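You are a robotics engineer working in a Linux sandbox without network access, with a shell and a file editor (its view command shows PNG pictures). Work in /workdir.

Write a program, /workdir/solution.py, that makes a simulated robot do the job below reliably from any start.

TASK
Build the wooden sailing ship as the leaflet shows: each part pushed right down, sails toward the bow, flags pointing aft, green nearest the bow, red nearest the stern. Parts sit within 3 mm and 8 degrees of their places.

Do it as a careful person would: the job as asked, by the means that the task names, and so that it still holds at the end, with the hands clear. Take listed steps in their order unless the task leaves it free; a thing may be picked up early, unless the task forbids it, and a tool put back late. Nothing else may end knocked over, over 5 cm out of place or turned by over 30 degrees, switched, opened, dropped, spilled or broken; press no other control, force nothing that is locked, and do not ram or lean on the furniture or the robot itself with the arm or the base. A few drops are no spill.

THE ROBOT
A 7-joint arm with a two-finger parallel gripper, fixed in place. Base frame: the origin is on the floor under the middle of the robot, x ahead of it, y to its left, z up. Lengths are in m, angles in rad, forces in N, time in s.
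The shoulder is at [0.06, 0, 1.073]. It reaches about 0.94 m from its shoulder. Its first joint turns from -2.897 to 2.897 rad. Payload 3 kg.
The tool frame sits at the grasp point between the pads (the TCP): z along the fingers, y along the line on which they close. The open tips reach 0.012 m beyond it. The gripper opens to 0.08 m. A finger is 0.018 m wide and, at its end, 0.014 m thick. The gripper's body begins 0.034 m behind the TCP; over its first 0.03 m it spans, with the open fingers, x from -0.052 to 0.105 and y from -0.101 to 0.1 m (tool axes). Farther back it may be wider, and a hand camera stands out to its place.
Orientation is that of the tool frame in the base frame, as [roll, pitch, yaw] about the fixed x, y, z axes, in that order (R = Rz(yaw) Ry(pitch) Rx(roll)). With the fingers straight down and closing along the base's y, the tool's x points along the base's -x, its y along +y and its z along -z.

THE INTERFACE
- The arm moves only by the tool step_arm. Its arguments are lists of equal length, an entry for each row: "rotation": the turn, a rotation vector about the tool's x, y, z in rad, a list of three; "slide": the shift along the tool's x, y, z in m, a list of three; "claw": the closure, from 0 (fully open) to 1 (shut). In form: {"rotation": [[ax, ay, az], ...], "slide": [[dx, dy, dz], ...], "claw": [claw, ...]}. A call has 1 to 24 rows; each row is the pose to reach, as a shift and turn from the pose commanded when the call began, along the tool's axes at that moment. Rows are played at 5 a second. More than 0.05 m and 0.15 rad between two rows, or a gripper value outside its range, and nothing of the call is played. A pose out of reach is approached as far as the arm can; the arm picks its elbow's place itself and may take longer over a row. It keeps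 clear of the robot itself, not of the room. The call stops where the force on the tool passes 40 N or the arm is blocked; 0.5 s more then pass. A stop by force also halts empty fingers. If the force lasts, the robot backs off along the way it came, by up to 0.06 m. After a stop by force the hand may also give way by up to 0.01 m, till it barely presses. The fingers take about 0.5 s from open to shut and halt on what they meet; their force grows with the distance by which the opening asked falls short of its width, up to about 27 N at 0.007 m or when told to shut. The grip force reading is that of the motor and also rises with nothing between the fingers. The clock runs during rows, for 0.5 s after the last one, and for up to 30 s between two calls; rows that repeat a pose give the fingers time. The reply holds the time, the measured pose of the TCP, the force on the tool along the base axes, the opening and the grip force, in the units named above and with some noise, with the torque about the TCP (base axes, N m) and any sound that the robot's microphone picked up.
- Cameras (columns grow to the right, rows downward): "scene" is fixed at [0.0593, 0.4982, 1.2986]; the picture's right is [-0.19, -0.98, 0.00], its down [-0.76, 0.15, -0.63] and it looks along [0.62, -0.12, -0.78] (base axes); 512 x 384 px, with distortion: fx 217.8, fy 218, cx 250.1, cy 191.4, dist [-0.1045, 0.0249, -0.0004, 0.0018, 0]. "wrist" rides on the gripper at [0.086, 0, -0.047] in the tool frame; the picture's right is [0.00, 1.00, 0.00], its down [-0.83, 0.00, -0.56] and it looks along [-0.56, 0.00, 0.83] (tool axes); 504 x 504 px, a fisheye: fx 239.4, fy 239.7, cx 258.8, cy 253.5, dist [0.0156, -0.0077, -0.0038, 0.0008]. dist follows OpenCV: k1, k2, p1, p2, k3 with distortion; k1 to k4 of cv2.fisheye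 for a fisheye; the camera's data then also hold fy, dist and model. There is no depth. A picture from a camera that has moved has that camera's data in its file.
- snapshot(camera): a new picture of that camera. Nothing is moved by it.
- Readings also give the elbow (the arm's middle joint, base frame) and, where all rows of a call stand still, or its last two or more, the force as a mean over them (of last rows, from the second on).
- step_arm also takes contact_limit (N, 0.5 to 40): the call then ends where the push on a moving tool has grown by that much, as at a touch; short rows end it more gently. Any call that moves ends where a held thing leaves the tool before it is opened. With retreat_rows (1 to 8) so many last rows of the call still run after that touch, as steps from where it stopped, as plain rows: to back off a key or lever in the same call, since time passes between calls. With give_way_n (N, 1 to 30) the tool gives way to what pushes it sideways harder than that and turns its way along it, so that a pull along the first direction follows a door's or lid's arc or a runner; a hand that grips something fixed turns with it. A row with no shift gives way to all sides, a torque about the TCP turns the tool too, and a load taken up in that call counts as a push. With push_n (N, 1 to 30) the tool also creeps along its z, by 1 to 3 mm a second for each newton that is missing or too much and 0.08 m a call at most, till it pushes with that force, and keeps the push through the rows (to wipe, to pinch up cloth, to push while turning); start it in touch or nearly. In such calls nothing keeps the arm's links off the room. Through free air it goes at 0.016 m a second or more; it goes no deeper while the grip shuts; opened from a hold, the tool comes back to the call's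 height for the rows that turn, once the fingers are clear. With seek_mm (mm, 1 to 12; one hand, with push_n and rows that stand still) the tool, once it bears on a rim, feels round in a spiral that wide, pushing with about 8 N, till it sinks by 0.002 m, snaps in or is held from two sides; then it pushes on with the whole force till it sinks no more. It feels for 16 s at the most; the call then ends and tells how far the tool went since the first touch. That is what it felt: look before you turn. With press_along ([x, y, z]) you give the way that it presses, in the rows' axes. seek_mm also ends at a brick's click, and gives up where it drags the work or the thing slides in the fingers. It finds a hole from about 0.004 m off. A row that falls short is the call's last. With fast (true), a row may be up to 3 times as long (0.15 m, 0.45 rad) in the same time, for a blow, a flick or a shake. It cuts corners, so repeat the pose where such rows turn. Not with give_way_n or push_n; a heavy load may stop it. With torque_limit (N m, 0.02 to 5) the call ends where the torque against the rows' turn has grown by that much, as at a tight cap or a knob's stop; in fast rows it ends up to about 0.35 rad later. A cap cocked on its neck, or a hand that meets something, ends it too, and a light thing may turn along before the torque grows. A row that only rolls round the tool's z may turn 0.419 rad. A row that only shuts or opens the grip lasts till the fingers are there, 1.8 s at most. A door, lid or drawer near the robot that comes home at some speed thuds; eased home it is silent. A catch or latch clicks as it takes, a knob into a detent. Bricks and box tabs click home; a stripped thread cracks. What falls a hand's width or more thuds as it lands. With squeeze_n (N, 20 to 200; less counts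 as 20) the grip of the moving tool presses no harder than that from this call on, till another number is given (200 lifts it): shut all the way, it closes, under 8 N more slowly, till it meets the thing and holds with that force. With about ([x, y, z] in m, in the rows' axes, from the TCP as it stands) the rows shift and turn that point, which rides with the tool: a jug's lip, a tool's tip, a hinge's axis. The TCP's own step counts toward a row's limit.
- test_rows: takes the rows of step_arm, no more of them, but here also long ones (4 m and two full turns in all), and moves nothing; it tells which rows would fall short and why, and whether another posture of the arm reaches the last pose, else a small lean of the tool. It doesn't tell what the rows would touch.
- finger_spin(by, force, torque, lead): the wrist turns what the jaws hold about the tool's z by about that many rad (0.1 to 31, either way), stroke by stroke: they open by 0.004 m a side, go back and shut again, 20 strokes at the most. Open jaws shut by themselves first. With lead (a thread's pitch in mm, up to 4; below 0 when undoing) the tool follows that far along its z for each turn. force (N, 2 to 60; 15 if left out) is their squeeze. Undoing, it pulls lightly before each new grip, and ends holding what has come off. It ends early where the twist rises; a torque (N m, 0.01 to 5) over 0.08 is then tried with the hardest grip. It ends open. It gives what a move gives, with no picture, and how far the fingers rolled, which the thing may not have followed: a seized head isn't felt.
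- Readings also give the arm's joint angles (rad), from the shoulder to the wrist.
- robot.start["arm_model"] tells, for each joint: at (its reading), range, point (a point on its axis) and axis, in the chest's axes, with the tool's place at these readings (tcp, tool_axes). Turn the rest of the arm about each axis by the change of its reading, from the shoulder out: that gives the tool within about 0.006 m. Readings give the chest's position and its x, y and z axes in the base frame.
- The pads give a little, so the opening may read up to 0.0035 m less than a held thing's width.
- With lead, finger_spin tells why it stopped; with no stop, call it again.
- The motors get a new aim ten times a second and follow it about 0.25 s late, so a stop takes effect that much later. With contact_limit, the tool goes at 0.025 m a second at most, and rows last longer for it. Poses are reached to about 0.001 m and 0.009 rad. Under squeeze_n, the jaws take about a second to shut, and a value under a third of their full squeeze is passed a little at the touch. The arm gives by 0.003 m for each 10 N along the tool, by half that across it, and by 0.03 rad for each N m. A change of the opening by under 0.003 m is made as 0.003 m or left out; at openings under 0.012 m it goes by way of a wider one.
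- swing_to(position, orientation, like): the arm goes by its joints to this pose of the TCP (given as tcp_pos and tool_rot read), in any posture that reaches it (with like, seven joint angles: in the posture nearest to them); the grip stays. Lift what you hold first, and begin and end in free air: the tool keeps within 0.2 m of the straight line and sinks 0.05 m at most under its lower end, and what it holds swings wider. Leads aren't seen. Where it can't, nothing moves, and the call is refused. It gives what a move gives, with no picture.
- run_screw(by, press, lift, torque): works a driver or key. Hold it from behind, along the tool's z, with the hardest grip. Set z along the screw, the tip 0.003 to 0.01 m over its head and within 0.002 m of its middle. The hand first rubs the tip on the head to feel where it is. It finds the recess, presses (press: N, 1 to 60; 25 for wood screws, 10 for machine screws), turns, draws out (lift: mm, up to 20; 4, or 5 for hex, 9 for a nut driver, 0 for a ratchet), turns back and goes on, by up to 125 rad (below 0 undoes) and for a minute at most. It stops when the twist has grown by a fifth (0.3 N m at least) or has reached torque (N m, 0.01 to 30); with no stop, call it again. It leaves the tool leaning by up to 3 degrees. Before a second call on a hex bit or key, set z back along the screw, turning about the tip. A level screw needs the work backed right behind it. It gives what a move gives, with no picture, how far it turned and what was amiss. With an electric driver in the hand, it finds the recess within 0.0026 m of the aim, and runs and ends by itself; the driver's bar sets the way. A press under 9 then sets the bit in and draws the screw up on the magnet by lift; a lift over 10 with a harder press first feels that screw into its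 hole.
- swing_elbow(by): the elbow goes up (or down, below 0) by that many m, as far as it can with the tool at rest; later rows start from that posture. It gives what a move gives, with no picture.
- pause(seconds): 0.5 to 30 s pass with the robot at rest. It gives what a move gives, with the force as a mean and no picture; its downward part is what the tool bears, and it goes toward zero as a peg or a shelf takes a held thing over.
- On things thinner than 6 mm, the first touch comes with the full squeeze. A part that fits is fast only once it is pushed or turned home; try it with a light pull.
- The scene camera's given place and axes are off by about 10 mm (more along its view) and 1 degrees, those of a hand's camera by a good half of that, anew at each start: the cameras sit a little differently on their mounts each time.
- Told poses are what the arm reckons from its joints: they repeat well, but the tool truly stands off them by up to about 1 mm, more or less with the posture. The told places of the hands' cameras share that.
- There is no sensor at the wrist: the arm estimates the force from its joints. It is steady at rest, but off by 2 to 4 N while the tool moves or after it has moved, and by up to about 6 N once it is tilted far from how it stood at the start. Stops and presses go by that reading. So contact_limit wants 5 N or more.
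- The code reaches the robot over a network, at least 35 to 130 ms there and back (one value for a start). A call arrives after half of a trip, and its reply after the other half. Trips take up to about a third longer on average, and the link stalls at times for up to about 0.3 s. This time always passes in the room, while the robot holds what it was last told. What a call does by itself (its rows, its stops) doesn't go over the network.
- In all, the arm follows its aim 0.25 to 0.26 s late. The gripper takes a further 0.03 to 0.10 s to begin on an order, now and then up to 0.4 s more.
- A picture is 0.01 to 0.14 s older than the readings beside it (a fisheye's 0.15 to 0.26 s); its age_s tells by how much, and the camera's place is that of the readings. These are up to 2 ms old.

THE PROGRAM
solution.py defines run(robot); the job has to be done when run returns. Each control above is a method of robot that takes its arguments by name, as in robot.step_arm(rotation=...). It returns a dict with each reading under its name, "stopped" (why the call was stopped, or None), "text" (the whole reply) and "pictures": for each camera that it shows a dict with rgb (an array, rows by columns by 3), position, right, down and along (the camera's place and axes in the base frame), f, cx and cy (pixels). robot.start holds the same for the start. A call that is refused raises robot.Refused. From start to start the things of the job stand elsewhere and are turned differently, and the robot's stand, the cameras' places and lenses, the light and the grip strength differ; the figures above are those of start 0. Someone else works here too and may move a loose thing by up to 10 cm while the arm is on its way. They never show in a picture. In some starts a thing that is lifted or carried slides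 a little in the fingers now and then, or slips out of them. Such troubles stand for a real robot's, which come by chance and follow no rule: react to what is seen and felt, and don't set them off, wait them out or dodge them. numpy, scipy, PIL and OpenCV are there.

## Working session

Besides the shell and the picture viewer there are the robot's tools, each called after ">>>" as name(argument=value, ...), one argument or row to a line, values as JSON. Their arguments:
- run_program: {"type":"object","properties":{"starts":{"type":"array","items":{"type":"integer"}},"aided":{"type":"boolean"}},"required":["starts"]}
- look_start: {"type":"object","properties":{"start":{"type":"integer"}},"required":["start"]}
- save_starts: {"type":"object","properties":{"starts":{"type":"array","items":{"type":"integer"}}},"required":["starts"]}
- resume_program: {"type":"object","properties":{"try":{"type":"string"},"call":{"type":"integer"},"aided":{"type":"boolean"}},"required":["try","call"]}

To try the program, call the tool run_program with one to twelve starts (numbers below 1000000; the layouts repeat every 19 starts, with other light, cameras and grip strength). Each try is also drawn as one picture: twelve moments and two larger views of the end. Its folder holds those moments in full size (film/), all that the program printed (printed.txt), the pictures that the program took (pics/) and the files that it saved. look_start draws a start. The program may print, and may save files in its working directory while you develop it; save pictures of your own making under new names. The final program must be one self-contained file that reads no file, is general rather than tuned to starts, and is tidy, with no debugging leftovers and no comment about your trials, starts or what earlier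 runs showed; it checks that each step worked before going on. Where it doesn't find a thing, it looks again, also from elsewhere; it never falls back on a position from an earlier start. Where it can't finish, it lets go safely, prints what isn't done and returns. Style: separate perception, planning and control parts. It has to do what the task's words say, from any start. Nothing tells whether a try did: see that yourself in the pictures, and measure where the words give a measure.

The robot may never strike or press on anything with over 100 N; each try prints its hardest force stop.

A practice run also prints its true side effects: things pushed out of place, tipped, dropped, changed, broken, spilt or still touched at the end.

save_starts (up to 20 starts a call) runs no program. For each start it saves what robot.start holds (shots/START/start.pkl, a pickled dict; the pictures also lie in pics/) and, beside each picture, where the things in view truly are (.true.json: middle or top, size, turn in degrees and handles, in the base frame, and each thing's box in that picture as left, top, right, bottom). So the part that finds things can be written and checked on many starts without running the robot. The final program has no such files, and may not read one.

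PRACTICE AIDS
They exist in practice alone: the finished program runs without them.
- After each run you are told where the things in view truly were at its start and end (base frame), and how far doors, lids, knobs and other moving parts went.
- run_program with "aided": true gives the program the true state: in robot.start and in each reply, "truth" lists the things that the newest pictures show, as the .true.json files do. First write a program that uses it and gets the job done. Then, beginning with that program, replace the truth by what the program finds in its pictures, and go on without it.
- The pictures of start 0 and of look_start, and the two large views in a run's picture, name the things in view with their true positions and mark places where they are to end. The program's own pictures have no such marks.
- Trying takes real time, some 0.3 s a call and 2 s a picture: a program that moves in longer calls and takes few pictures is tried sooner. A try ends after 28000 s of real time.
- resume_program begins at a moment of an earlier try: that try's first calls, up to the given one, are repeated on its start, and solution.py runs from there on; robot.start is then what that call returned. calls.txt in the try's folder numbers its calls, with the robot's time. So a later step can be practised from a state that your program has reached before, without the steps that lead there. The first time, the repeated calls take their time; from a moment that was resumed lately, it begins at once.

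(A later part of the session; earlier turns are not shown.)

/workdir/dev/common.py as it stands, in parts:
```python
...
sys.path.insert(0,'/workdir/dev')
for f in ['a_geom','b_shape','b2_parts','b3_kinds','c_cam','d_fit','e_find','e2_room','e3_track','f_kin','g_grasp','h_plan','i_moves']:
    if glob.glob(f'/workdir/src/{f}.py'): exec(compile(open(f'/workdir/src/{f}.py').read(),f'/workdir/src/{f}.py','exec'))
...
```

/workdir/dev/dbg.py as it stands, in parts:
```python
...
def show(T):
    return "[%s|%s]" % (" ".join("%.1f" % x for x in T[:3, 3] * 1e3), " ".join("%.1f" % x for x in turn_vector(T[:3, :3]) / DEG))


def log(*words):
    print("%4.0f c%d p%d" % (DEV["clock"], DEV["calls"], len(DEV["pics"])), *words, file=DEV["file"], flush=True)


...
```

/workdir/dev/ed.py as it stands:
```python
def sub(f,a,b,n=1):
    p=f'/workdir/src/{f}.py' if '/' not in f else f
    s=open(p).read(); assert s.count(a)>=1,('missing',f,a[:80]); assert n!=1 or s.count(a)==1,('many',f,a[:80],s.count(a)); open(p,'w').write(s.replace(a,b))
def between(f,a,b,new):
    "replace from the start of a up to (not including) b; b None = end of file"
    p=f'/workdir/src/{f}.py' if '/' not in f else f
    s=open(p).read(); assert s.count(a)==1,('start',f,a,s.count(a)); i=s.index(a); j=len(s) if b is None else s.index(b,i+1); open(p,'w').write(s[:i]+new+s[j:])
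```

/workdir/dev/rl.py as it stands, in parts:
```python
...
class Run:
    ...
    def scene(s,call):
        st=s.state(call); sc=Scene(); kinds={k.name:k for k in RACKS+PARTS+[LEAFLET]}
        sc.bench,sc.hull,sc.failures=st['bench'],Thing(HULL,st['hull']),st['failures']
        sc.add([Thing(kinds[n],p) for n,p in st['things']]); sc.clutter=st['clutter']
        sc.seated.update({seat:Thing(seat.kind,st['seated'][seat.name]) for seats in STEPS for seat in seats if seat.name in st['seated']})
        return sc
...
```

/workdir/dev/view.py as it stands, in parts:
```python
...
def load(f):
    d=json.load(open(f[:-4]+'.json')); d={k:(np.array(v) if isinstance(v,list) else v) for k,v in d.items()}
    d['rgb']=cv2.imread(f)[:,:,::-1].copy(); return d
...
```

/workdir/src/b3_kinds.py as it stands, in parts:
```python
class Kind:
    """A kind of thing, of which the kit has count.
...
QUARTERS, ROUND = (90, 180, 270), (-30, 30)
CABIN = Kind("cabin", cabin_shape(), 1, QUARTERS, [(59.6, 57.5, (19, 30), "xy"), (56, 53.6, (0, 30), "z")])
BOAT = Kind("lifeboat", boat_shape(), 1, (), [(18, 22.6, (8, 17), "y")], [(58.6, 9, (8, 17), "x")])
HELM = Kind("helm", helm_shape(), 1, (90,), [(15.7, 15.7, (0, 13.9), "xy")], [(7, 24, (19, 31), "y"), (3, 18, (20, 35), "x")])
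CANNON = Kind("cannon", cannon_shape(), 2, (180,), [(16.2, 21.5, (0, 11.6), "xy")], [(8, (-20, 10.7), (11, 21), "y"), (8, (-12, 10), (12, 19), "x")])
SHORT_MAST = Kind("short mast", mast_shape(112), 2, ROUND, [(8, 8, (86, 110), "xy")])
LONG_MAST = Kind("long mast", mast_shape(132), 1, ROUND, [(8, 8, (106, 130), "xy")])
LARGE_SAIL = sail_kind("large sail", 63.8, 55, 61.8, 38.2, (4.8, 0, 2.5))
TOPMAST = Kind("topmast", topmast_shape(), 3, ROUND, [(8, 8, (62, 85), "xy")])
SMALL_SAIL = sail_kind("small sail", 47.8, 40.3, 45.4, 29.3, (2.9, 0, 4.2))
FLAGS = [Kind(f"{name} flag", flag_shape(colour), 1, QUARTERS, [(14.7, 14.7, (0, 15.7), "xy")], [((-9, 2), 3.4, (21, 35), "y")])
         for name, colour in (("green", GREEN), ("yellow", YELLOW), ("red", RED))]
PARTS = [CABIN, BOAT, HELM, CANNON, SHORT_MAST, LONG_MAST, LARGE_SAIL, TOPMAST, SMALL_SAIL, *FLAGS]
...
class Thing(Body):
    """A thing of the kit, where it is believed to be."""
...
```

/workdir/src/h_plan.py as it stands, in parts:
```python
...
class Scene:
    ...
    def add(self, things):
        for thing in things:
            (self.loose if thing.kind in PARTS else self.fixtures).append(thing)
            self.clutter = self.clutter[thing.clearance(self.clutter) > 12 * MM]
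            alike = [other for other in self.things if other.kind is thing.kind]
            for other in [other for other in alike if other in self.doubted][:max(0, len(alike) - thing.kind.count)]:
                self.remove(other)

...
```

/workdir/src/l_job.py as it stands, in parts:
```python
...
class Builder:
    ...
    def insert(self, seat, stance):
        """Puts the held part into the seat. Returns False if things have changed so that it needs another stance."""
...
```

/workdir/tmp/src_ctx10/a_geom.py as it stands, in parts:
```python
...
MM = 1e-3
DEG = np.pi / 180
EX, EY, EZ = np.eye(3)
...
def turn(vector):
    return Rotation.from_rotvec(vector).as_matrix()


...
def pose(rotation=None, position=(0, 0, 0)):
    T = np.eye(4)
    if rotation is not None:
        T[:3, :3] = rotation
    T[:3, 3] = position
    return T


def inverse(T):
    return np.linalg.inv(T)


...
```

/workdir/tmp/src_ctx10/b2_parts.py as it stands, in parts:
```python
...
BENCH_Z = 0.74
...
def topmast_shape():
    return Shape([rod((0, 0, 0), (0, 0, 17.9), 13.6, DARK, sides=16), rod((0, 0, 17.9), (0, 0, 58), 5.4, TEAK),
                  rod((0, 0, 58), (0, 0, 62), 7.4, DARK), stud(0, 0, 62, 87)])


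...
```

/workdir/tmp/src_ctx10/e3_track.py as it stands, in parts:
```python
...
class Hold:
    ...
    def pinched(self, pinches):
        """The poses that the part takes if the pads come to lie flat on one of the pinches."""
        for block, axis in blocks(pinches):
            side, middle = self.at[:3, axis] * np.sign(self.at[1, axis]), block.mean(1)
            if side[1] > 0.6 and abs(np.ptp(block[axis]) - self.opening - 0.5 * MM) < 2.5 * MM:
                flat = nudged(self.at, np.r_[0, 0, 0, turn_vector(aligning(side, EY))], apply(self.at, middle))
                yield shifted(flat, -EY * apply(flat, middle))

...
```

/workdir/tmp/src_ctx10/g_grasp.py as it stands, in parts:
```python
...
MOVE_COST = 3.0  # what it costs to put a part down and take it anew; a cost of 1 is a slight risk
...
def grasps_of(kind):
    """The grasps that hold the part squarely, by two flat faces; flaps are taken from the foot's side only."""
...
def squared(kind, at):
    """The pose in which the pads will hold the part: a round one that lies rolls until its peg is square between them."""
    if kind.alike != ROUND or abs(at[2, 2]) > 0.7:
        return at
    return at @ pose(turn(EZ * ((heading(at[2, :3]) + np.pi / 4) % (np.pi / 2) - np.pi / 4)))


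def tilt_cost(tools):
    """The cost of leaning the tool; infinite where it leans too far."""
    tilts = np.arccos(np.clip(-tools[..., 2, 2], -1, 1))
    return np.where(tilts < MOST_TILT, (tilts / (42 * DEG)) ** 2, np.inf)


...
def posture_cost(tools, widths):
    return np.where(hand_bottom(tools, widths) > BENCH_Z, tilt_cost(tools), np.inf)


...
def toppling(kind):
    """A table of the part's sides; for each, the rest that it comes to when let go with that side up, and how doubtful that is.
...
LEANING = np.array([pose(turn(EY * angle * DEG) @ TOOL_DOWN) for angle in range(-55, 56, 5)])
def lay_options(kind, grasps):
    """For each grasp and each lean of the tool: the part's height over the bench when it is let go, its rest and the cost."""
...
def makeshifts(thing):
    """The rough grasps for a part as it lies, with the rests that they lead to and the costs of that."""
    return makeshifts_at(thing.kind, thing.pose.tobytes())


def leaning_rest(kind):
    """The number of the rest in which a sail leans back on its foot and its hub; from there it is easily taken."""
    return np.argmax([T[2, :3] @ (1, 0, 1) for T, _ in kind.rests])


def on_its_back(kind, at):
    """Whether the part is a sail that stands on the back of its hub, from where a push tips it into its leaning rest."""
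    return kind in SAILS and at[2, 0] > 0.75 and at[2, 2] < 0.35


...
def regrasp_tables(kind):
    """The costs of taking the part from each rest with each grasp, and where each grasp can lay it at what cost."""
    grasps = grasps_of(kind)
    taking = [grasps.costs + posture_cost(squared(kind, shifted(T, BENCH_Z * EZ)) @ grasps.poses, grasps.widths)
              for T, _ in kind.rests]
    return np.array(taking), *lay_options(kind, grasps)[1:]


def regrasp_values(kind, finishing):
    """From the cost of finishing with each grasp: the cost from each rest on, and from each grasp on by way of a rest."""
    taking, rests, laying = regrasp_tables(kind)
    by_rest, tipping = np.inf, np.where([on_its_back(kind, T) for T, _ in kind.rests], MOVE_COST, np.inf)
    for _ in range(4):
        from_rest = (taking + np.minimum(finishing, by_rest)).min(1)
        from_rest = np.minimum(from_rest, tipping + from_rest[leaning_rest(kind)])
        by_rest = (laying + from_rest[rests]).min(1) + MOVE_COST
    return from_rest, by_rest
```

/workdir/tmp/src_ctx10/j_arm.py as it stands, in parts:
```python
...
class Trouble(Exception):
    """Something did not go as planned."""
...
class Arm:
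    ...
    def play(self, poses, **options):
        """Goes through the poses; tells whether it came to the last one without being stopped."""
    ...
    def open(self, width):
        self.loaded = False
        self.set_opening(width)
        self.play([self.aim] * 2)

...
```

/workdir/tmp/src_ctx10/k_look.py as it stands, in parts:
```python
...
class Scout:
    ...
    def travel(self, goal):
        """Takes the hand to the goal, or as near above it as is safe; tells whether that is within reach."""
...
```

```bash
cd /workdir && cat > tmp/r6.py <<'E'
import sys; sys.path.insert(0,'/workdir/dev')
from common import *
for kind in PARTS[:-2]:
    if kind is LONG_MAST: continue
    g=grasps_of(kind); fin=tilt_cost(g.poses)
    fr,br=regrasp_values(kind,fin); taking,rests,laying=regrasp_tables(kind)
    print(kind.name,len(g))
    seen=set()
    for k,(T,m) in enumerate(kind.rests):
        key=(round(T[2,2],1),round(fr[k],0))
        if key in seen: continue
        seen.add(key)
        tot=taking[k]+np.minimum(fin,br); j=tot.argmin()
        s='  up(%.2f %.2f %.2f) m%d cost %.1f'%(*T[2,:3],m/DEG,fr[k])
        if np.isfinite(tot[j]):
            tool=squared(kind,T)@g.poses[j]
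            s+=' take %.1f tilt %.0f w%.0f'%(taking[k,j],np.degrees(np.arccos(-tool[2,2])),g.widths[j]*1e3)
            if fin[j]<=br[j]: s+=' direct tilt %.0f'%np.degrees(np.arccos(-g.poses[j,2,2]))
            else:
                l=(laying[j]+fr[rests[j]]).argmin(); s+=' lay lean %d cost %.1f -> up(%.2f %.2f %.2f)'%(l*5-55,laying[j,l],*kind.rests[rests[j,l]][0][2,:3])
        print(s)
E
OMP_NUM_THREADS=1 python tmp/r6.py; sed -n 1,54p src/b2_parts.py; sed -n 98,130p src/b2_parts.py; grep -h "slipped" runs/02*/log.txt | wc -l;  grep -A8 "slipped" runs/02*/log.txt | grep found | cut -c1-140
```

```text
cabin 3100
  up(0.00 1.00 0.07) m26 cost 2.2 take 1.0 tilt 41 w60 direct tilt 45
  up(0.00 0.00 1.00) m58 cost 0.1 take 0.1 tilt 0 w58 direct tilt 0
  up(0.20 0.00 -0.98) m25 cost 7.6 take 1.1 tilt 33 w58 lay lean -30 cost 1.3 -> up(1.00 0.00 0.07)
lifeboat 1000
  up(-0.00 0.96 0.29) m39 cost inf
  up(0.00 0.00 1.00) m33 cost 0.1 take 0.1 tilt 0 w23 direct tilt 0
  up(-0.00 -0.00 -1.00) m57 cost inf
helm 1982
  up(-0.00 0.99 0.17) m23 cost 2.2 take 1.0 tilt 35 w16 direct tilt 45
  up(0.53 0.85 0.00) m8 cost inf
  up(0.96 0.00 -0.27) m20 cost 7.7 take 1.3 tilt 34 w16 lay lean 55 cost 3.2 -> up(0.00 0.00 1.00)
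  up(0.00 0.00 1.00) m28 cost 0.2 take 0.2 tilt 0 w16 direct tilt 0
  up(-0.00 -0.00 -1.00) m2 cost 7.8 take 0.8 tilt 36 w16 lay lean 30 cost 1.8 -> up(-0.00 -0.99 0.17)
cannon 1852
  up(-0.00 0.83 0.55) m12 cost 1.0 take 0.6 tilt 29 w16 direct tilt 27
  up(0.85 0.00 -0.53) m17 cost 7.0 take 1.0 tilt 32 w22 lay lean 0 cost 0.2 -> up(1.00 0.00 0.00)
  up(-0.42 0.84 0.36) m1 cost 2.6 take 1.5 tilt 32 w16 direct tilt 45
  up(0.03 -1.00 -0.04) m15 cost 2.6 take 1.5 tilt 47 w16 direct tilt 45
  up(0.81 -0.02 -0.59) m21 cost 7.1 take 0.7 tilt 18 w22 lay lean 15 cost 0.5 -> up(1.00 0.00 0.00)
  up(0.00 0.00 1.00) m40 cost 0.3 take 0.3 tilt 0 w16 direct tilt 0
short mast 998
  up(0.26 0.97 0.00) m14 cost 3.6 take 2.5 tilt 45 w8 direct tilt 45
  up(0.00 0.00 1.00) m2 cost 0.2 take 0.2 tilt 0 w8 direct tilt 0
  up(-0.00 -0.00 -1.00) m2 cost inf
large sail 812
  up(0.91 0.41 0.00) m2 cost 4.0
  up(0.00 0.04 -1.00) m20 cost 5.7 take 0.7 tilt 2 w6 lay lean -55 cost 1.0 -> up(0.77 0.00 0.63)
  up(0.77 0.00 0.63) m32 cost 1.0 take 0.6 tilt 24 w18 direct tilt 27
  up(1.00 0.00 0.00) m6 cost 3.1 take 1.9 tilt 45 w18 direct tilt 45
  up(-0.47 0.00 -0.88) m9 cost 6.2 take 1.2 tilt 28 w6 lay lean -55 cost 1.0 -> up(0.77 0.00 0.63)
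  up(-0.95 0.00 -0.32) m22 cost 3.7 take 2.0 tilt 55 w18 direct tilt 54
topmast 996
  up(0.83 0.55 -0.12) m8 cost 10.0 take 1.8 tilt 25 w8 lay lean 55 cost 5.0 -> up(0.00 0.00 1.00)
  up(-0.83 -0.55 -0.12) m9 cost 17.4 take 1.8 tilt 25 w8 lay lean -55 cost 12.4 -> up(0.00 0.00 1.00)
  up(-0.06 -0.99 -0.14) m0 cost 17.8 take 1.8 tilt 17 w8 lay lean 55 cost 12.8 -> up(0.00 0.00 1.00)
  up(-0.99 0.00 -0.15) m3 cost 27.6 take 0.6 tilt 9 w8 lay lean -45 cost 6.6 -> up(-0.97 0.19 -0.13)
  up(0.00 0.00 1.00) m23 cost 0.2 take 0.2 tilt 0 w8 direct tilt 0
  up(0.00 -0.00 -1.00) m2 cost inf
small sail 866
  up(0.84 -0.54 0.00) m8 cost 3.8
  up(0.81 -0.55 0.18) m1 cost 3.8
  up(-0.23 -0.97 0.06) m0 cost inf
  up(0.68 0.00 0.73) m35 cost 0.8 take 0.6 tilt 25 w18 direct tilt 18
  up(1.00 0.00 0.00) m11 cost 3.1 take 1.9 tilt 45 w18 direct tilt 45
  up(-0.00 -0.00 -1.00) m32 cost 5.5 take 0.8 tilt 0 w6 lay lean -55 cost 1.0 -> up(0.68 0.00 0.73)
  up(-0.92 0.00 -0.38) m6 cost 10.1 take 0.6 tilt 23 w18 lay lean 20 cost 0.9 -> up(-0.00 -0.00 -1.00)
green flag 1984
  up(-0.00 -0.96 -0.27) m3 cost 6.2 take 0.3 tilt 16 w15 lay lean 0 cost 0.2 -> up(-0.00 -1.00 0.00)
  up(0.31 0.00 -0.95) m3 cost 7.6 take 0.8 tilt 36 w15 lay lean 40 cost 2.8 -> up(0.81 0.00 0.59)
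  up(0.00 0.00 1.00) m19 cost 0.1 take 0.1 tilt 0 w15 direct tilt 0
  up(-0.00 -1.00 0.00) m11 cost 2.8 take 1.6 tilt 45 w15 direct tilt 45
  up(0.81 0.00 0.59) m23 cost 1.0 take 0.6 tilt 27 w15 direct tilt 27
# =============================================================================
# The kit and the hand (mm). A part's origin is the foot of its socket or tenon, its x points to the bow.
# =============================================================================

BENCH, PINE, TEAK, CLOTH, DARK, YELLOW, RED, GREEN, GREY = range(9)
BENCH_Z = 0.74
DECK = 70
MAST_X = (100, 0, -95)
RAIL = [(-191.3, 35.1), (-150, 41.4), (-95, 46.3), (-20, 48.7), (50, 47.6), (100, 42.6), (140, 33.5), (170, 20), (202, 1.5)]


def stud(x, y, foot, top, material=TEAK):
    """The kit's square peg with its bevelled end."""
    return peg(x, y, (8, 8, 5.7), (foot, top - 2, top), material)


def hole(x, width, z):
    return peg(x, 0, (width, width), (z - 0.05, z + 0.05), DARK, mark=True)


def hull_shape():
    deck = np.array(mirrored(RAIL, DECK)) * (0.995, 0.98, 1)
    plank = deck - 0.5 * EZ
    solids = [Solid([deck * (0.85, 0.4, 0.3), deck * (0.97, 0.93, 0.65), plank], DARK, outlined=False),
              Solid([plank, deck], PINE, outlined=False),
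              box((-126, 136), 86, (0, 12), DARK, outlined=False),
              box((-110, 120), 30, (12, 25), DARK, outlined=False),
              rod((165, 0, 71.5), (245.5, 0, 97.7), 4, TEAK, 2.6)]
    solids += [stud(x, y, DECK, DECK + 8) for x, y in ((-170, 0), (-138, 0), (-58, 0), (-38, 0), (52, 24), (52, -24))]
    solids += [hole(x, 8.2, DECK) for x in MAST_X]
    rail = mirrored(RAIL, DECK + 1.4)
    return Shape(solids, 3 * MM, [rail + rail[:1]])


def cabin_shape():
    return Shape([box(56, 53.6, (0, 26.6), GREY), box(59.6, 57.5, (26.6, 30), TEAK), stud(12, 0, 30, 38)], 2 * MM)


def boat_shape():
    rim = np.array(mirrored([(-29.3, 0), (-20.7, 8.5), (-9, 11.3), (9, 11.3), (20.7, 8.5), (29.3, 0)], 17))
    well = rim * (0.84, 0.72, 1)
    thwarts = [box((x - 2.1, x + 2.1), 15.4, (17, 17.4), PINE, mark=True) for x in (-11, 0, 11)]
    return Shape([Solid([rim * (0.8, 0.58, 0), rim - 1.5 * EZ, rim * (0.98, 0.95, 1)], TEAK),
                  Solid([well - 0.05 * EZ, well + 0.05 * EZ], GREY, mark=True, outlined=False), *thwarts])


def helm_shape():
    spokes = 9.5 * np.exp(1j * np.arange(9) * np.pi / 4)
    wheel = [rod((0, a.real, 25.4 + a.imag), (0, b.real, 25.4 + b.imag), 1.2, YELLOW, sides=4, outlined=False)
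             for a, b in [*itertools.pairwise(spokes), *zip(1.26 * spokes[:4], 1.26 * spokes[4:8])]]
    rim = [(0, 10.5 * np.sin(a), 25.4 + 10.5 * np.cos(a)) for a in np.linspace(-2.4, 2.4, 13)]
    return Shape([box(15.7, 15.7, (0, 13.9), DARK), *wheel], MM, [rim])


    return Shape([box(149.8, 49.7, (0, 21.5), PINE)], 3 * MM)


def leaflet_shape():
    """The leaflet with its stand; its origin is the middle of its foot, and it leans back along y."""
    return Shape([Solid([rectangle(-225, 225, -4, 180, 0), rectangle(-225, 225, 156, 180, 298)], GREY)], 10 * MM)


def finger_shape():
    """The finger on the tool's +y side; the face of its pad is at y = 0."""
    return Shape([box(17.8, (0, 13.6), (-8, 11), DARK),
                  Solid([rectangle(-9, 9, 7, 14, -6.5), rectangle(-10.5, 10.5, 15, 25.5, -23)], GREY),
                  box(21, (10, 25.5), (-36, -23), GREY)])


def palm_shape():
    """The gripper's body, its camera and the wrist's last link."""
    return Shape([Solid([rectangle(-21, 21, -102, 102, -34), rectangle(-32, 32, -104, 104, -108)], GREY),
                  box((-53, -25), 38, (-82, -44), DARK), box((70, 106), 40, (-84, -60), DARK),
                  Solid([rectangle(70, 106, -20, 20, -60), rectangle(78, 97, -20, 20, -47)], DARK),
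                  Solid([rectangle(74, 80, -8, 8, -62), rectangle(25, 80, -8, 8, -100)], DARK),
                  rod((0, 0, -108), (0, 0, -165), 46, GREY), box(66, (-95, 98), (-152, -108), GREY)], 10 * MM)


FINGER = finger_shape()
PALM = palm_shape()
PALM_FRONT = Shape(PALM.solids[:1], 20 * MM)


def fingers_at(tool, opening):
    return [Body(FINGER, tool @ pose(turn(EZ * side)) @ pose(None, EY * opening / 2)) for side in (0, np.pi)]


11
runs/020_start73/log.txt- 194 c125 p54 found ['red flag@528,326'] lacking []
runs/021_start107/log.txt- 394 c220 p90 found ['large sail a-90 r0@808,318'] lacking []
runs/021_start107/log.txt- 449 c251 p102 found ['large sail a-50 r0@788,283'] lacking []
runs/024_start129/log.txt-1019 c692 p230 found ['large sail a-179 r1@73,661'] lacking []
runs/024_start129/log.txt-1918 c1257 p441 found ['large sail a-179 r-1@159,584'] lacking []
runs/026_start167/log.txt- 538 c371 p118 found ['red flag a-120 r-89@302,364'] lacking []
runs/026_start169/log.txt-1480 c1063 p347 found ['yellow flag@377,452'] lacking []
runs/027_start181/log.txt- 149 c93 p43 found ['cabin@314,522'] lacking []
runs/027_start181/log.txt- 898 c643 p212 found ['topmast@603,42'] lacking []
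runs/027_start181/log.txt-1049 c771 p249 found ['topmast a98 r0@737,342'] lacking []
runs/027_start181/log.txt-1206 c830 p271 found ['topmast a-98 r0@329,406'] lacking []
```

```bash
cd /workdir && cat > tmp/e4.py <<'E'
import sys; sys.path.insert(0,'/workdir/dev')
from ed import *
sub('b3_kinds','''TOPMAST = Kind("topmast", topmast_shape(), 3, ROUND, [(8, 8, (62, 85), "xy")])''',
'''TOPMAST = Kind("topmast", topmast_shape(), 3, ROUND, [(8, 8, (62, 85), "xy")], [(5, 10.8, (24, 58), "y"), (10.8, 5, (24, 58), "x")], centre=(0, 0, 27))''')
sub('b3_kinds','''[(18, 22.6, (8, 17), "y")], [(58.6, 9, (8, 17), "x")])''','''[(18, 22.6, (8, 17), "y")], [(36, 13, (0, 17), "z"), (30, 21, (2, 17), "y")])''')
sub('e3_track','abs(np.ptp(block[axis]) - self.opening - 0.5 * MM) < 2.5 * MM','abs(np.ptp(block[axis]) - self.opening - MM) < 2 * MM')
E
python tmp/e4.py; cat > tmp/r7.py <<'E'
import sys; sys.path.insert(0,'/workdir/dev')
from common import *
for kind in eval(sys.argv[1]):
    g=grasps_of(kind); fin=tilt_cost(g.poses)
    fr,br=regrasp_values(kind,fin)
    print(kind.name)
    seen=set()
    for k,(T,m) in enumerate(kind.rests):
        key=(round(T[2,2],1),round(fr[k],0))
        if key in seen or fr[k]<6: continue
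        seen.add(key)
        th=Thing(kind,squared(kind,pose(turn(EZ*0.07),(0.5,0.2,BENCH_Z))@T))
        G,rests,costs=makeshifts(th)
        if not len(G): print('  up(%.2f %.2f %.2f) none'%tuple(T[2,:3])); continue
        tot=costs+fr[rests]+(G.costs+posture_cost(th.pose@G.poses,G.widths))[:,None]+3
        j,l=np.unravel_index(tot.argmin(),tot.shape); tool=th.pose@G.poses[j]
        up=(LEANING[l]@inverse(G.poses[j]))[2,:3]
        print('  up(%.2f %.2f %.2f) m%d square %.1f rough %.1f'%(*T[2,:3],m/DEG,fr[k],tot.min()),'take %.1f tilt %.0f w%.0f'%(G.costs[j],np.degrees(np.arccos(-tool[2,2])),G.widths[j]*1e3),(G.poses[j,:3,3]*1e3).round(),'lay lean %d cost %.1f at up(%.2f %.2f %.2f) -> up(%.2f %.2f %.2f)'%(l*5-55,costs[j,l],*up,*kind.rests[rests[j,l]][0][2,:3]))
E
OMP_NUM_THREADS=1 python tmp/r7.py "[TOPMAST,BOAT,HELM,CANNON,FLAGS[0],CABIN,SMALL_SAIL]"; grep -hE "MOVE|pinch" runs/02[467]*/log.txt | awk '/MOVE/{k=$5" "$6; sub(/@.*/,"",k); sub(/ a-?[0-9]+/,"",k); d=($0~/direct/)} /pinch/{if(d) print k, int($8*2+0.5)/2}' | sort | uniq -c | head -60
```

```text
topmast
  up(0.83 0.55 -0.12) m9 square 10.0 rough 7.1 take 1.1 tilt 30 w13 [ 5.  0. 35.] lay lean 55 cost 2.3 at up(0.20 -0.04 0.98) -> up(0.00 0.00 1.00)
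  up(0.00 -0.99 -0.15) m2 square 17.8 rough 7.3 take 1.2 tilt 30 w15 [ 0. -6. 46.] lay lean 55 cost 2.4 at up(0.07 -0.23 0.97) -> up(0.00 0.00 1.00)
  up(0.00 -0.00 -1.00) m2 square inf rough 18.1 take 2.7 tilt 45 w18 [-7. -2. 36.] lay lean 40 cost 1.3 at up(-0.97 -0.24 -0.09) -> up(-0.97 -0.19 -0.13)
lifeboat
  up(-0.00 0.96 0.29) m39 square inf rough 9.8 take 2.8 tilt 30 w49 [ 3.  6. 14.] lay lean 45 cost 3.4 at up(0.69 0.05 0.72) -> up(0.00 0.00 1.00)
  up(-0.00 -0.00 -1.00) m57 square inf rough inf take 2.0 tilt 30 w25 [-13.  -1.  -2.] lay lean -55 cost inf at up(0.42 0.03 -0.91) -> up(-0.00 -0.00 -1.00)
helm
  up(0.53 0.85 0.00) m8 square inf rough 6.7 take 1.3 tilt 30 w33 [ 3.  4. 10.] lay lean 40 cost 1.7 at up(0.30 0.22 0.93) -> up(0.00 0.00 1.00)
  up(0.96 0.00 -0.27) m20 square 7.7 rough 7.3 take 0.3 tilt 30 w19 [7. 0. 9.] lay lean 55 cost 3.3 at up(0.35 0.07 0.93) -> up(0.00 0.00 1.00)
  up(-0.00 -0.00 -1.00) m2 square 7.8 rough 7.9 take 0.1 tilt 30 w18 [-0.  1.  6.] lay lean 40 cost 2.1 at up(-0.07 0.94 -0.34) -> up(-0.00 0.99 0.17)
cannon
  up(0.85 0.00 -0.53) m17 square 7.0 rough 6.9 take 0.4 tilt 15 w26 [5. 0. 0.] lay lean 15 cost 0.5 at up(1.00 -0.05 -0.04) -> up(1.00 0.00 0.00)
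  up(0.81 -0.02 -0.59) m21 square 7.1 rough 7.0 take 0.4 tilt 30 w23 [ 4. -0. -1.] lay lean 5 cost 0.3 at up(1.00 -0.00 -0.02) -> up(1.00 0.00 0.00)
green flag
  up(-0.00 -0.96 -0.27) m3 square 6.2 rough 6.3 take 0.2 tilt 15 w18 [ 0. -6.  8.] lay lean 0 cost 0.2 at up(0.02 -1.00 -0.02) -> up(-0.00 -1.00 0.00)
  up(0.31 0.00 -0.95) m3 square 7.6 rough 7.7 take 0.1 tilt 45 w18 [1. 0. 7.] lay lean -35 cost 2.4 at up(0.99 0.07 0.14) -> up(0.81 0.00 0.59)
cabin
  up(0.20 0.00 -0.98) m25 square 7.6 rough 7.9 take 0.6 tilt 30 w63 [10.  1. 20.] lay lean 35 cost 1.6 at up(0.97 0.06 -0.23) -> up(1.00 0.00 0.07)
small sail
  up(-0.23 -0.97 0.06) m0 square inf rough 12.3 take 3.6 tilt 45 w13 [ 11. -45.   8.] lay lean -40 cost 3.7 at up(0.01 -0.03 1.00) -> up(0.68 0.00 0.73)
  up(-0.92 0.00 -0.38) m6 square 10.1 rough 10.3 take 0.4 tilt 15 w21 [-9.  0.  2.] lay lean 25 cost 1.3 at up(-0.46 0.04 -0.89) -> up(-0.00 -0.00 -1.00)
     26 cabin 1
     43 cannon 1
     19 green flag 1
     26 helm 1
     73 large sail 1
     24 lifeboat 1
     24 long mast 1
     20 red flag 1
     48 short mast 1
     59 small sail 1
     66 topmast 1
     20 yellow flag 1
```

```bash
cd /workdir && cat > tmp/e5.py <<'E'
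import sys; sys.path.insert(0,'/workdir/dev')
from ed import *
between('g_grasp','def regrasp_values(',None,'''def regrasp_values(kind, finishing):
    """From the cost of finishing with each grasp: the cost from each rest on, and from each grasp on by way of a rest.

    From a rest that allows no square grasp, the part has to be tipped over or turned in a rough one.
    """
    taking, rests, laying = regrasp_tables(kind)
    by_rest, righting = np.inf, np.where(np.isfinite(taking).any(1), np.inf, 3 * MOVE_COST)
    righting[[on_its_back(kind, T) for T, _ in kind.rests]] = MOVE_COST
    for _ in range(4):
        from_rest = (taking + np.minimum(finishing, by_rest)).min(1)
        from_rest = np.minimum(from_rest, righting + from_rest[leaning_rest(kind)])
        by_rest = (laying + from_rest[rests]).min(1) + MOVE_COST
    return from_rest, by_rest
''')
sub('g_grasp','''    """The number of the rest in which a sail leans back on its foot and its hub; from there it is easily taken."""''',
'''    """The number of the rest from which a part is easily taken: it stands or, like a sail on its foot and its hub, leans back."""''')
E
python tmp/e5.py;  OMP_NUM_THREADS=1 python tmp/r7.py "[BOAT]"; OMP_NUM_THREADS=1 python tmp/r6.py | grep -A4 -E "^(lifeboat|helm|topmast)";  grep -hE "MOVE|pinch" runs/02[467]*/log.txt | awk '/MOVE/{k=$5" "$6; sub(/@.*/,"",k); sub(/ a-?[0-9]+/,"",k); d=($0~/direct/)} /pinch/{if(d) print k, int($7*2+0.5)/2}' | sort | uniq -c | awk '{printf "%s; ", $0}' | tr -s ' '
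```

```text
lifeboat
  up(-0.00 0.96 0.29) m39 square 9.1 rough 9.8 take 2.8 tilt 30 w49 [ 3.  6. 14.] lay lean 45 cost 3.4 at up(0.69 0.05 0.72) -> up(0.00 0.00 1.00)
  up(-0.00 -0.00 -1.00) m57 square inf rough 18.5 take 1.9 tilt 30 w44 [-4. -3.  1.] lay lean 45 cost 3.9 at up(-0.80 -0.54 -0.26) -> up(-0.00 -0.96 0.29)
lifeboat 1000
  up(-0.00 0.96 0.29) m39 cost 9.1
  up(0.00 0.00 1.00) m33 cost 0.1 take 0.1 tilt 0 w23 direct tilt 0
  up(-0.00 -0.00 -1.00) m57 cost inf
helm 1982
  up(-0.00 0.99 0.17) m23 cost 2.2 take 1.0 tilt 35 w16 direct tilt 45
  up(0.53 0.85 0.00) m8 cost 9.2
  up(0.96 0.00 -0.27) m20 cost 7.7 take 1.3 tilt 34 w16 lay lean 55 cost 3.2 -> up(0.00 0.00 1.00)
  up(0.00 0.00 1.00) m28 cost 0.2 take 0.2 tilt 0 w16 direct tilt 0
--
topmast 996
  up(0.83 0.55 -0.12) m9 cost 10.0 take 1.8 tilt 25 w8 lay lean 55 cost 5.0 -> up(0.00 0.00 1.00)
  up(0.00 -0.99 -0.15) m2 cost 17.8 take 1.8 tilt 18 w8 lay lean 55 cost 12.8 -> up(0.00 0.00 1.00)
  up(0.00 0.00 1.00) m26 cost 0.2 take 0.2 tilt 0 w8 direct tilt 0
  up(0.00 -0.00 -1.00) m2 cost 9.2
 1 cabin 56.5; 13 cabin 57; 4 cabin 57.5; 5 cabin 59; 3 cabin 59.5; 25 cannon 15; 18 cannon 15.5; 15 green flag 14.5; 4 green flag 15; 9 helm 15; 17 helm 15.5; 5 large sail 17; 68 large sail 17.5; 19 lifeboat 21; 5 lifeboat 21.5; 1 long mast 7; 22 long mast 7.5; 1 long mast 8; 1 red flag 14; 14 red flag 14.5; 5 red flag 15; 4 short mast 7; 42 short mast 7.5; 2 short mast 8; 3 small sail 17; 54 small sail 17.5; 2 small sail 18; 5 topmast 7; 59 topmast 7.5; 2 topmast 8; 1 yellow flag 14; 13 yellow flag 14.5; 6 yellow flag 15; 
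```

```bash
cd /workdir && cat > tmp/r8.py <<'E'
import sys; sys.path.insert(0,'/workdir/dev')
from common import *
kind=BOAT
print(kind.centre)
table,out,doubt=toppling(kind)
for a in range(0,181,10):
    up=np.array([np.sin(a*DEG),0,np.cos(a*DEG)]); k=table.query(up)[1]; print(a,kind.rests[out[k]][0][2,:3].round(1),'%.1f'%doubt[k],end='; ')
T=[T for T,m in kind.rests if T[2,2]<-.9][0]
th=Thing(kind,pose(turn(EZ*0.0),(0.5,0.2,BENCH_Z))@T)
G,rests,costs=makeshifts(th)
H=lay_options(kind,G)[0]
tools=th.pose@G.poses
print()
for j in np.flatnonzero((abs(G.poses[:,1,1])>0.99)&(tools[:,2,2]>-0.9)):
    print('tilt %.0f camdown %d cost %.1f w%.0f'%(np.degrees(np.arccos(-tools[j,2,2])),tools[j,2,0]<0,G.costs[j],G.widths[j]*1e3),(G.poses[j,:3,3]*1e3).round(),costs[j,[0,1,2,-3,-2,-1]].round(1),rests[j,[0,1,2,-3,-2,-1]],(H[j,[0,-1]]*1e3).round())
E
OMP_NUM_THREADS=1 python tmp/r8.py | cut -c1-600 | head -20; python - <<'E'
import json,glob
for f in glob.glob('/workdir/shots/*/*.true.json')[:1]+glob.glob('/workdir/shots/*/pics/*.true.json')[:1]:
    d=json.load(open(f)); d=d if isinstance(d,list) else d.get('things',d)
    for t in d:
        if 'boat' in str(t): print(t)
E
```

```text
[ 1.32229508e-04 -1.79490450e-05  1.00412087e-02]
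0 [0. 0. 1.] 0.0; 10 [0. 0. 1.] 0.0; 20 [0. 0. 1.] 0.0; 30 [0. 0. 1.] 0.0; 40 [0. 0. 1.] 0.0; 50 [0. 0. 1.] 0.0; 60 [0. 0. 1.] 1.3; 70 [0. 0. 1.] 1.3; 80 [0. 0. 1.] 1.3; 90 [-0.  -1.   0.3] 2.6; 100 [-0. -0. -1.] 2.0; 110 [-0. -0. -1.] 1.9; 120 [-0. -0. -1.] 0.0; 130 [-0. -0. -1.] 0.0; 140 [-0. -0. -1.] 0.0; 150 [-0. -0. -1.] 0.0; 160 [-0. -0. -1.] 0.0; 170 [-0. -0. -1.] 0.0; 180 [-0. -0. -1.] 0.0; 
tilt 45 camdown 0 cost 1.6 w21 [-8. -0. -2.] [ inf 16.6 15.7  1.3  1.9  2.6] [1 1 1 3 3 3] [50. 23.]
tilt 45 camdown 0 cost 1.5 w21 [-7. -0. -1.] [ inf 16.9 15.9  1.3  1.9  2.7] [1 1 1 3 3 3] [50. 24.]
tilt 45 camdown 0 cost 1.5 w21 [-5. -0. -1.] [ inf 18.  16.5  1.3  1.9  2.6] [1 1 1 3 3 3] [53. 23.]
tilt 45 camdown 0 cost 1.3 w21 [-3. -0. -2.] [ inf  inf 17.3  1.3  1.9  2.5] [1 1 1 3 3 3] [55. 22.]
tilt 45 camdown 0 cost 1.5 w21 [ 3. -0. -2.] [ inf  inf 19.5  1.3  1.9  2.5] [1 1 1 3 3 3] [60. 22.]
tilt 45 camdown 0 cost 1.5 w21 [-7. -0. -1.] [ inf 16.9 15.9  1.3  1.9  2.7] [1 1 1 3 3 3] [50. 24.]
tilt 45 camdown 0 cost 1.6 w21 [-13.  -0.  -1.] [ inf 14.8 15.1  1.3  1.9  2.8] [1 1 1 3 3 3] [45. 25.]
tilt 30 camdown 1 cost 2.0 w21 [-13.  -0.  -2.] [ inf  inf  5.2 16.6 17.4 21. ] [3 3 3 3 3 2] [62. 31.]
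tilt 30 camdown 0 cost 2.0 w21 [-13.  -0.  -2.] [25.6 18.6 16.6  2.2  2.8  3.4] [2 3 3 3 3 3] [44. 28.]
tilt 30 camdown 1 cost 1.4 w21 [-11.  -0.  -1.] [ inf  inf  5.1 16.6 17.4 21. ] [3 3 3 3 3 2] [61. 31.]
tilt 30 camdown 0 cost 1.4 w21 [-11.  -0.  -1.] [ inf 19.5 16.6  2.2  2.8  3.4] [2 3 3 3 3 3] [46. 28.]
tilt 30 camdown 1 cost 1.2 w21 [-10.  -0.  -0.] [ inf  inf  5.3 16.6 17.4 21. ] [3 3 3 3 3 2] [61. 31.]
tilt 30 camdown 0 cost 1.2 w21 [-10.  -0.  -0.] [ inf 19.8 16.6  2.2  2.8  3.4] [2 3 3 3 3 3] [47. 28.]
tilt 30 camdown 1 cost 1.3 w21 [-5. -0. -2.] [ inf  8.   4.4 16.6 17.4 21. ] [3 3 3 3 3 2] [57. 31.]
tilt 30 camdown 0 cost 1.3 w21 [-5. -0. -2.] [ inf  inf 17.5  2.2  2.8  3.4] [2 3 3 3 3 3] [53. 28.]
tilt 30 camdown 1 cost 1.3 w21 [-2. -0. -2.] [ inf  7.7  4.2 16.6 17.4 21. ] [3 3 3 3 3 2] [56. 31.]
tilt 30 camdown 0 cost 1.3 w21 [-2. -0. -2.] [ inf  inf 18.3  2.2  2.8  3.4] [2 3 3 3 3 3] [55. 28.]
tilt 30 camdown 1 cost 1.2 w21 [-2. -0. -1.] [ inf  8.1  4.5 16.6 17.4 21. ] [3 3 3 3 3 2] [57. 31.]
{'name': 'lifeboat', 'centre': [0.569, 0.372, 0.748], 'size': [0.058, 0.022, 0.017], 'yaw': 81.0, 'tilt': 0, 'foot_top_z': [0.74, 0.757], 'box': [434, 225, 456, 242]}
```

```bash
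cd /workdir && cat dev/m_sails.py; cat > dev/m_drop.py <<'E'


DROP_RNG = np.random.default_rng(os.getpid())
DROPPED = collections.Counter()
DROP_PLAN = {BOAT: 1, HELM: 1, CANNON: 1, SHORT_MAST: 1, LONG_MAST: 1, TOPMAST: 2, FLAGS[0]: 1, FLAGS[2]: 1}
plain_take = Builder.take


def dropping_take(self, thing, stance, views):
    plain_take(self, thing, stance, views)
    if thing.pose[2, 2] > 0.98 and DROPPED[thing.kind] < DROP_PLAN.get(thing.kind, 0):
        DROPPED[thing.kind] += 1
        arm = self.arm
        goal = arm.tool.copy()
        share = DROP_RNG.uniform(0.1, 0.6)
        goal[:2, 3] += share * (self.scene.hull.middle - goal[:3, 3])[:2]
        goal[2, 3] += DROP_RNG.uniform(0.0, 0.06)
        goal[:3, :3] = turn(DROP_RNG.normal(0, 0.2, 3) * (1, 1, 0)) @ goal[:3, :3]
        self.scout.travel(goal)
        log("DROP", thing.kind.name, show(arm.tool))
        arm.open(0.05)
        arm.play([arm.aim] * 3)
        raise Trouble("dropped for practice")


Builder.take = dropping_take
E
MODE=drop LIMIT=55 python dev/build.py
```

```text
def build_sails(self):
    scout, sc = self.scout, self.scene
    if not resume(self):
        scout.survey()
    done = []
    DEV["film"] = True
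    self.insert = lambda seat, stance: (_ for _ in ()).throw(Trouble("would insert now"))
    for _ in range(14):
        try:
            checkpoint(self)
            bad = [t for t in sc.loose if t.kind in SAILS and not (t.pose[2, 0] > 0 and t.pose[2, 2] > 0.5) and t.pose[2, 2] < 0.8 and t not in done]
            if scout.hold:
                self.lay_down()
            elif scout.suspects:
                scout.search_suspects()
            elif bad:
                seat = [s for seats in STEPS for s in seats if s.kind is bad[0].kind][1]
                move = self.planner.move_toward([seat]) if not DEV.update(only=bad[0]) else None
                if not move.thing or move.direct:
                    log("DONE" if move.thing else "NOMOVE", desc(bad[0]), move.cost)
                    done.append(bad[0])
                else:
                    self.make(move)
            else:
                return
        except Trouble as trouble:
            log("TROUBLE", trouble)
            self.recover()


Builder.build = build_sails
2978 lines
```

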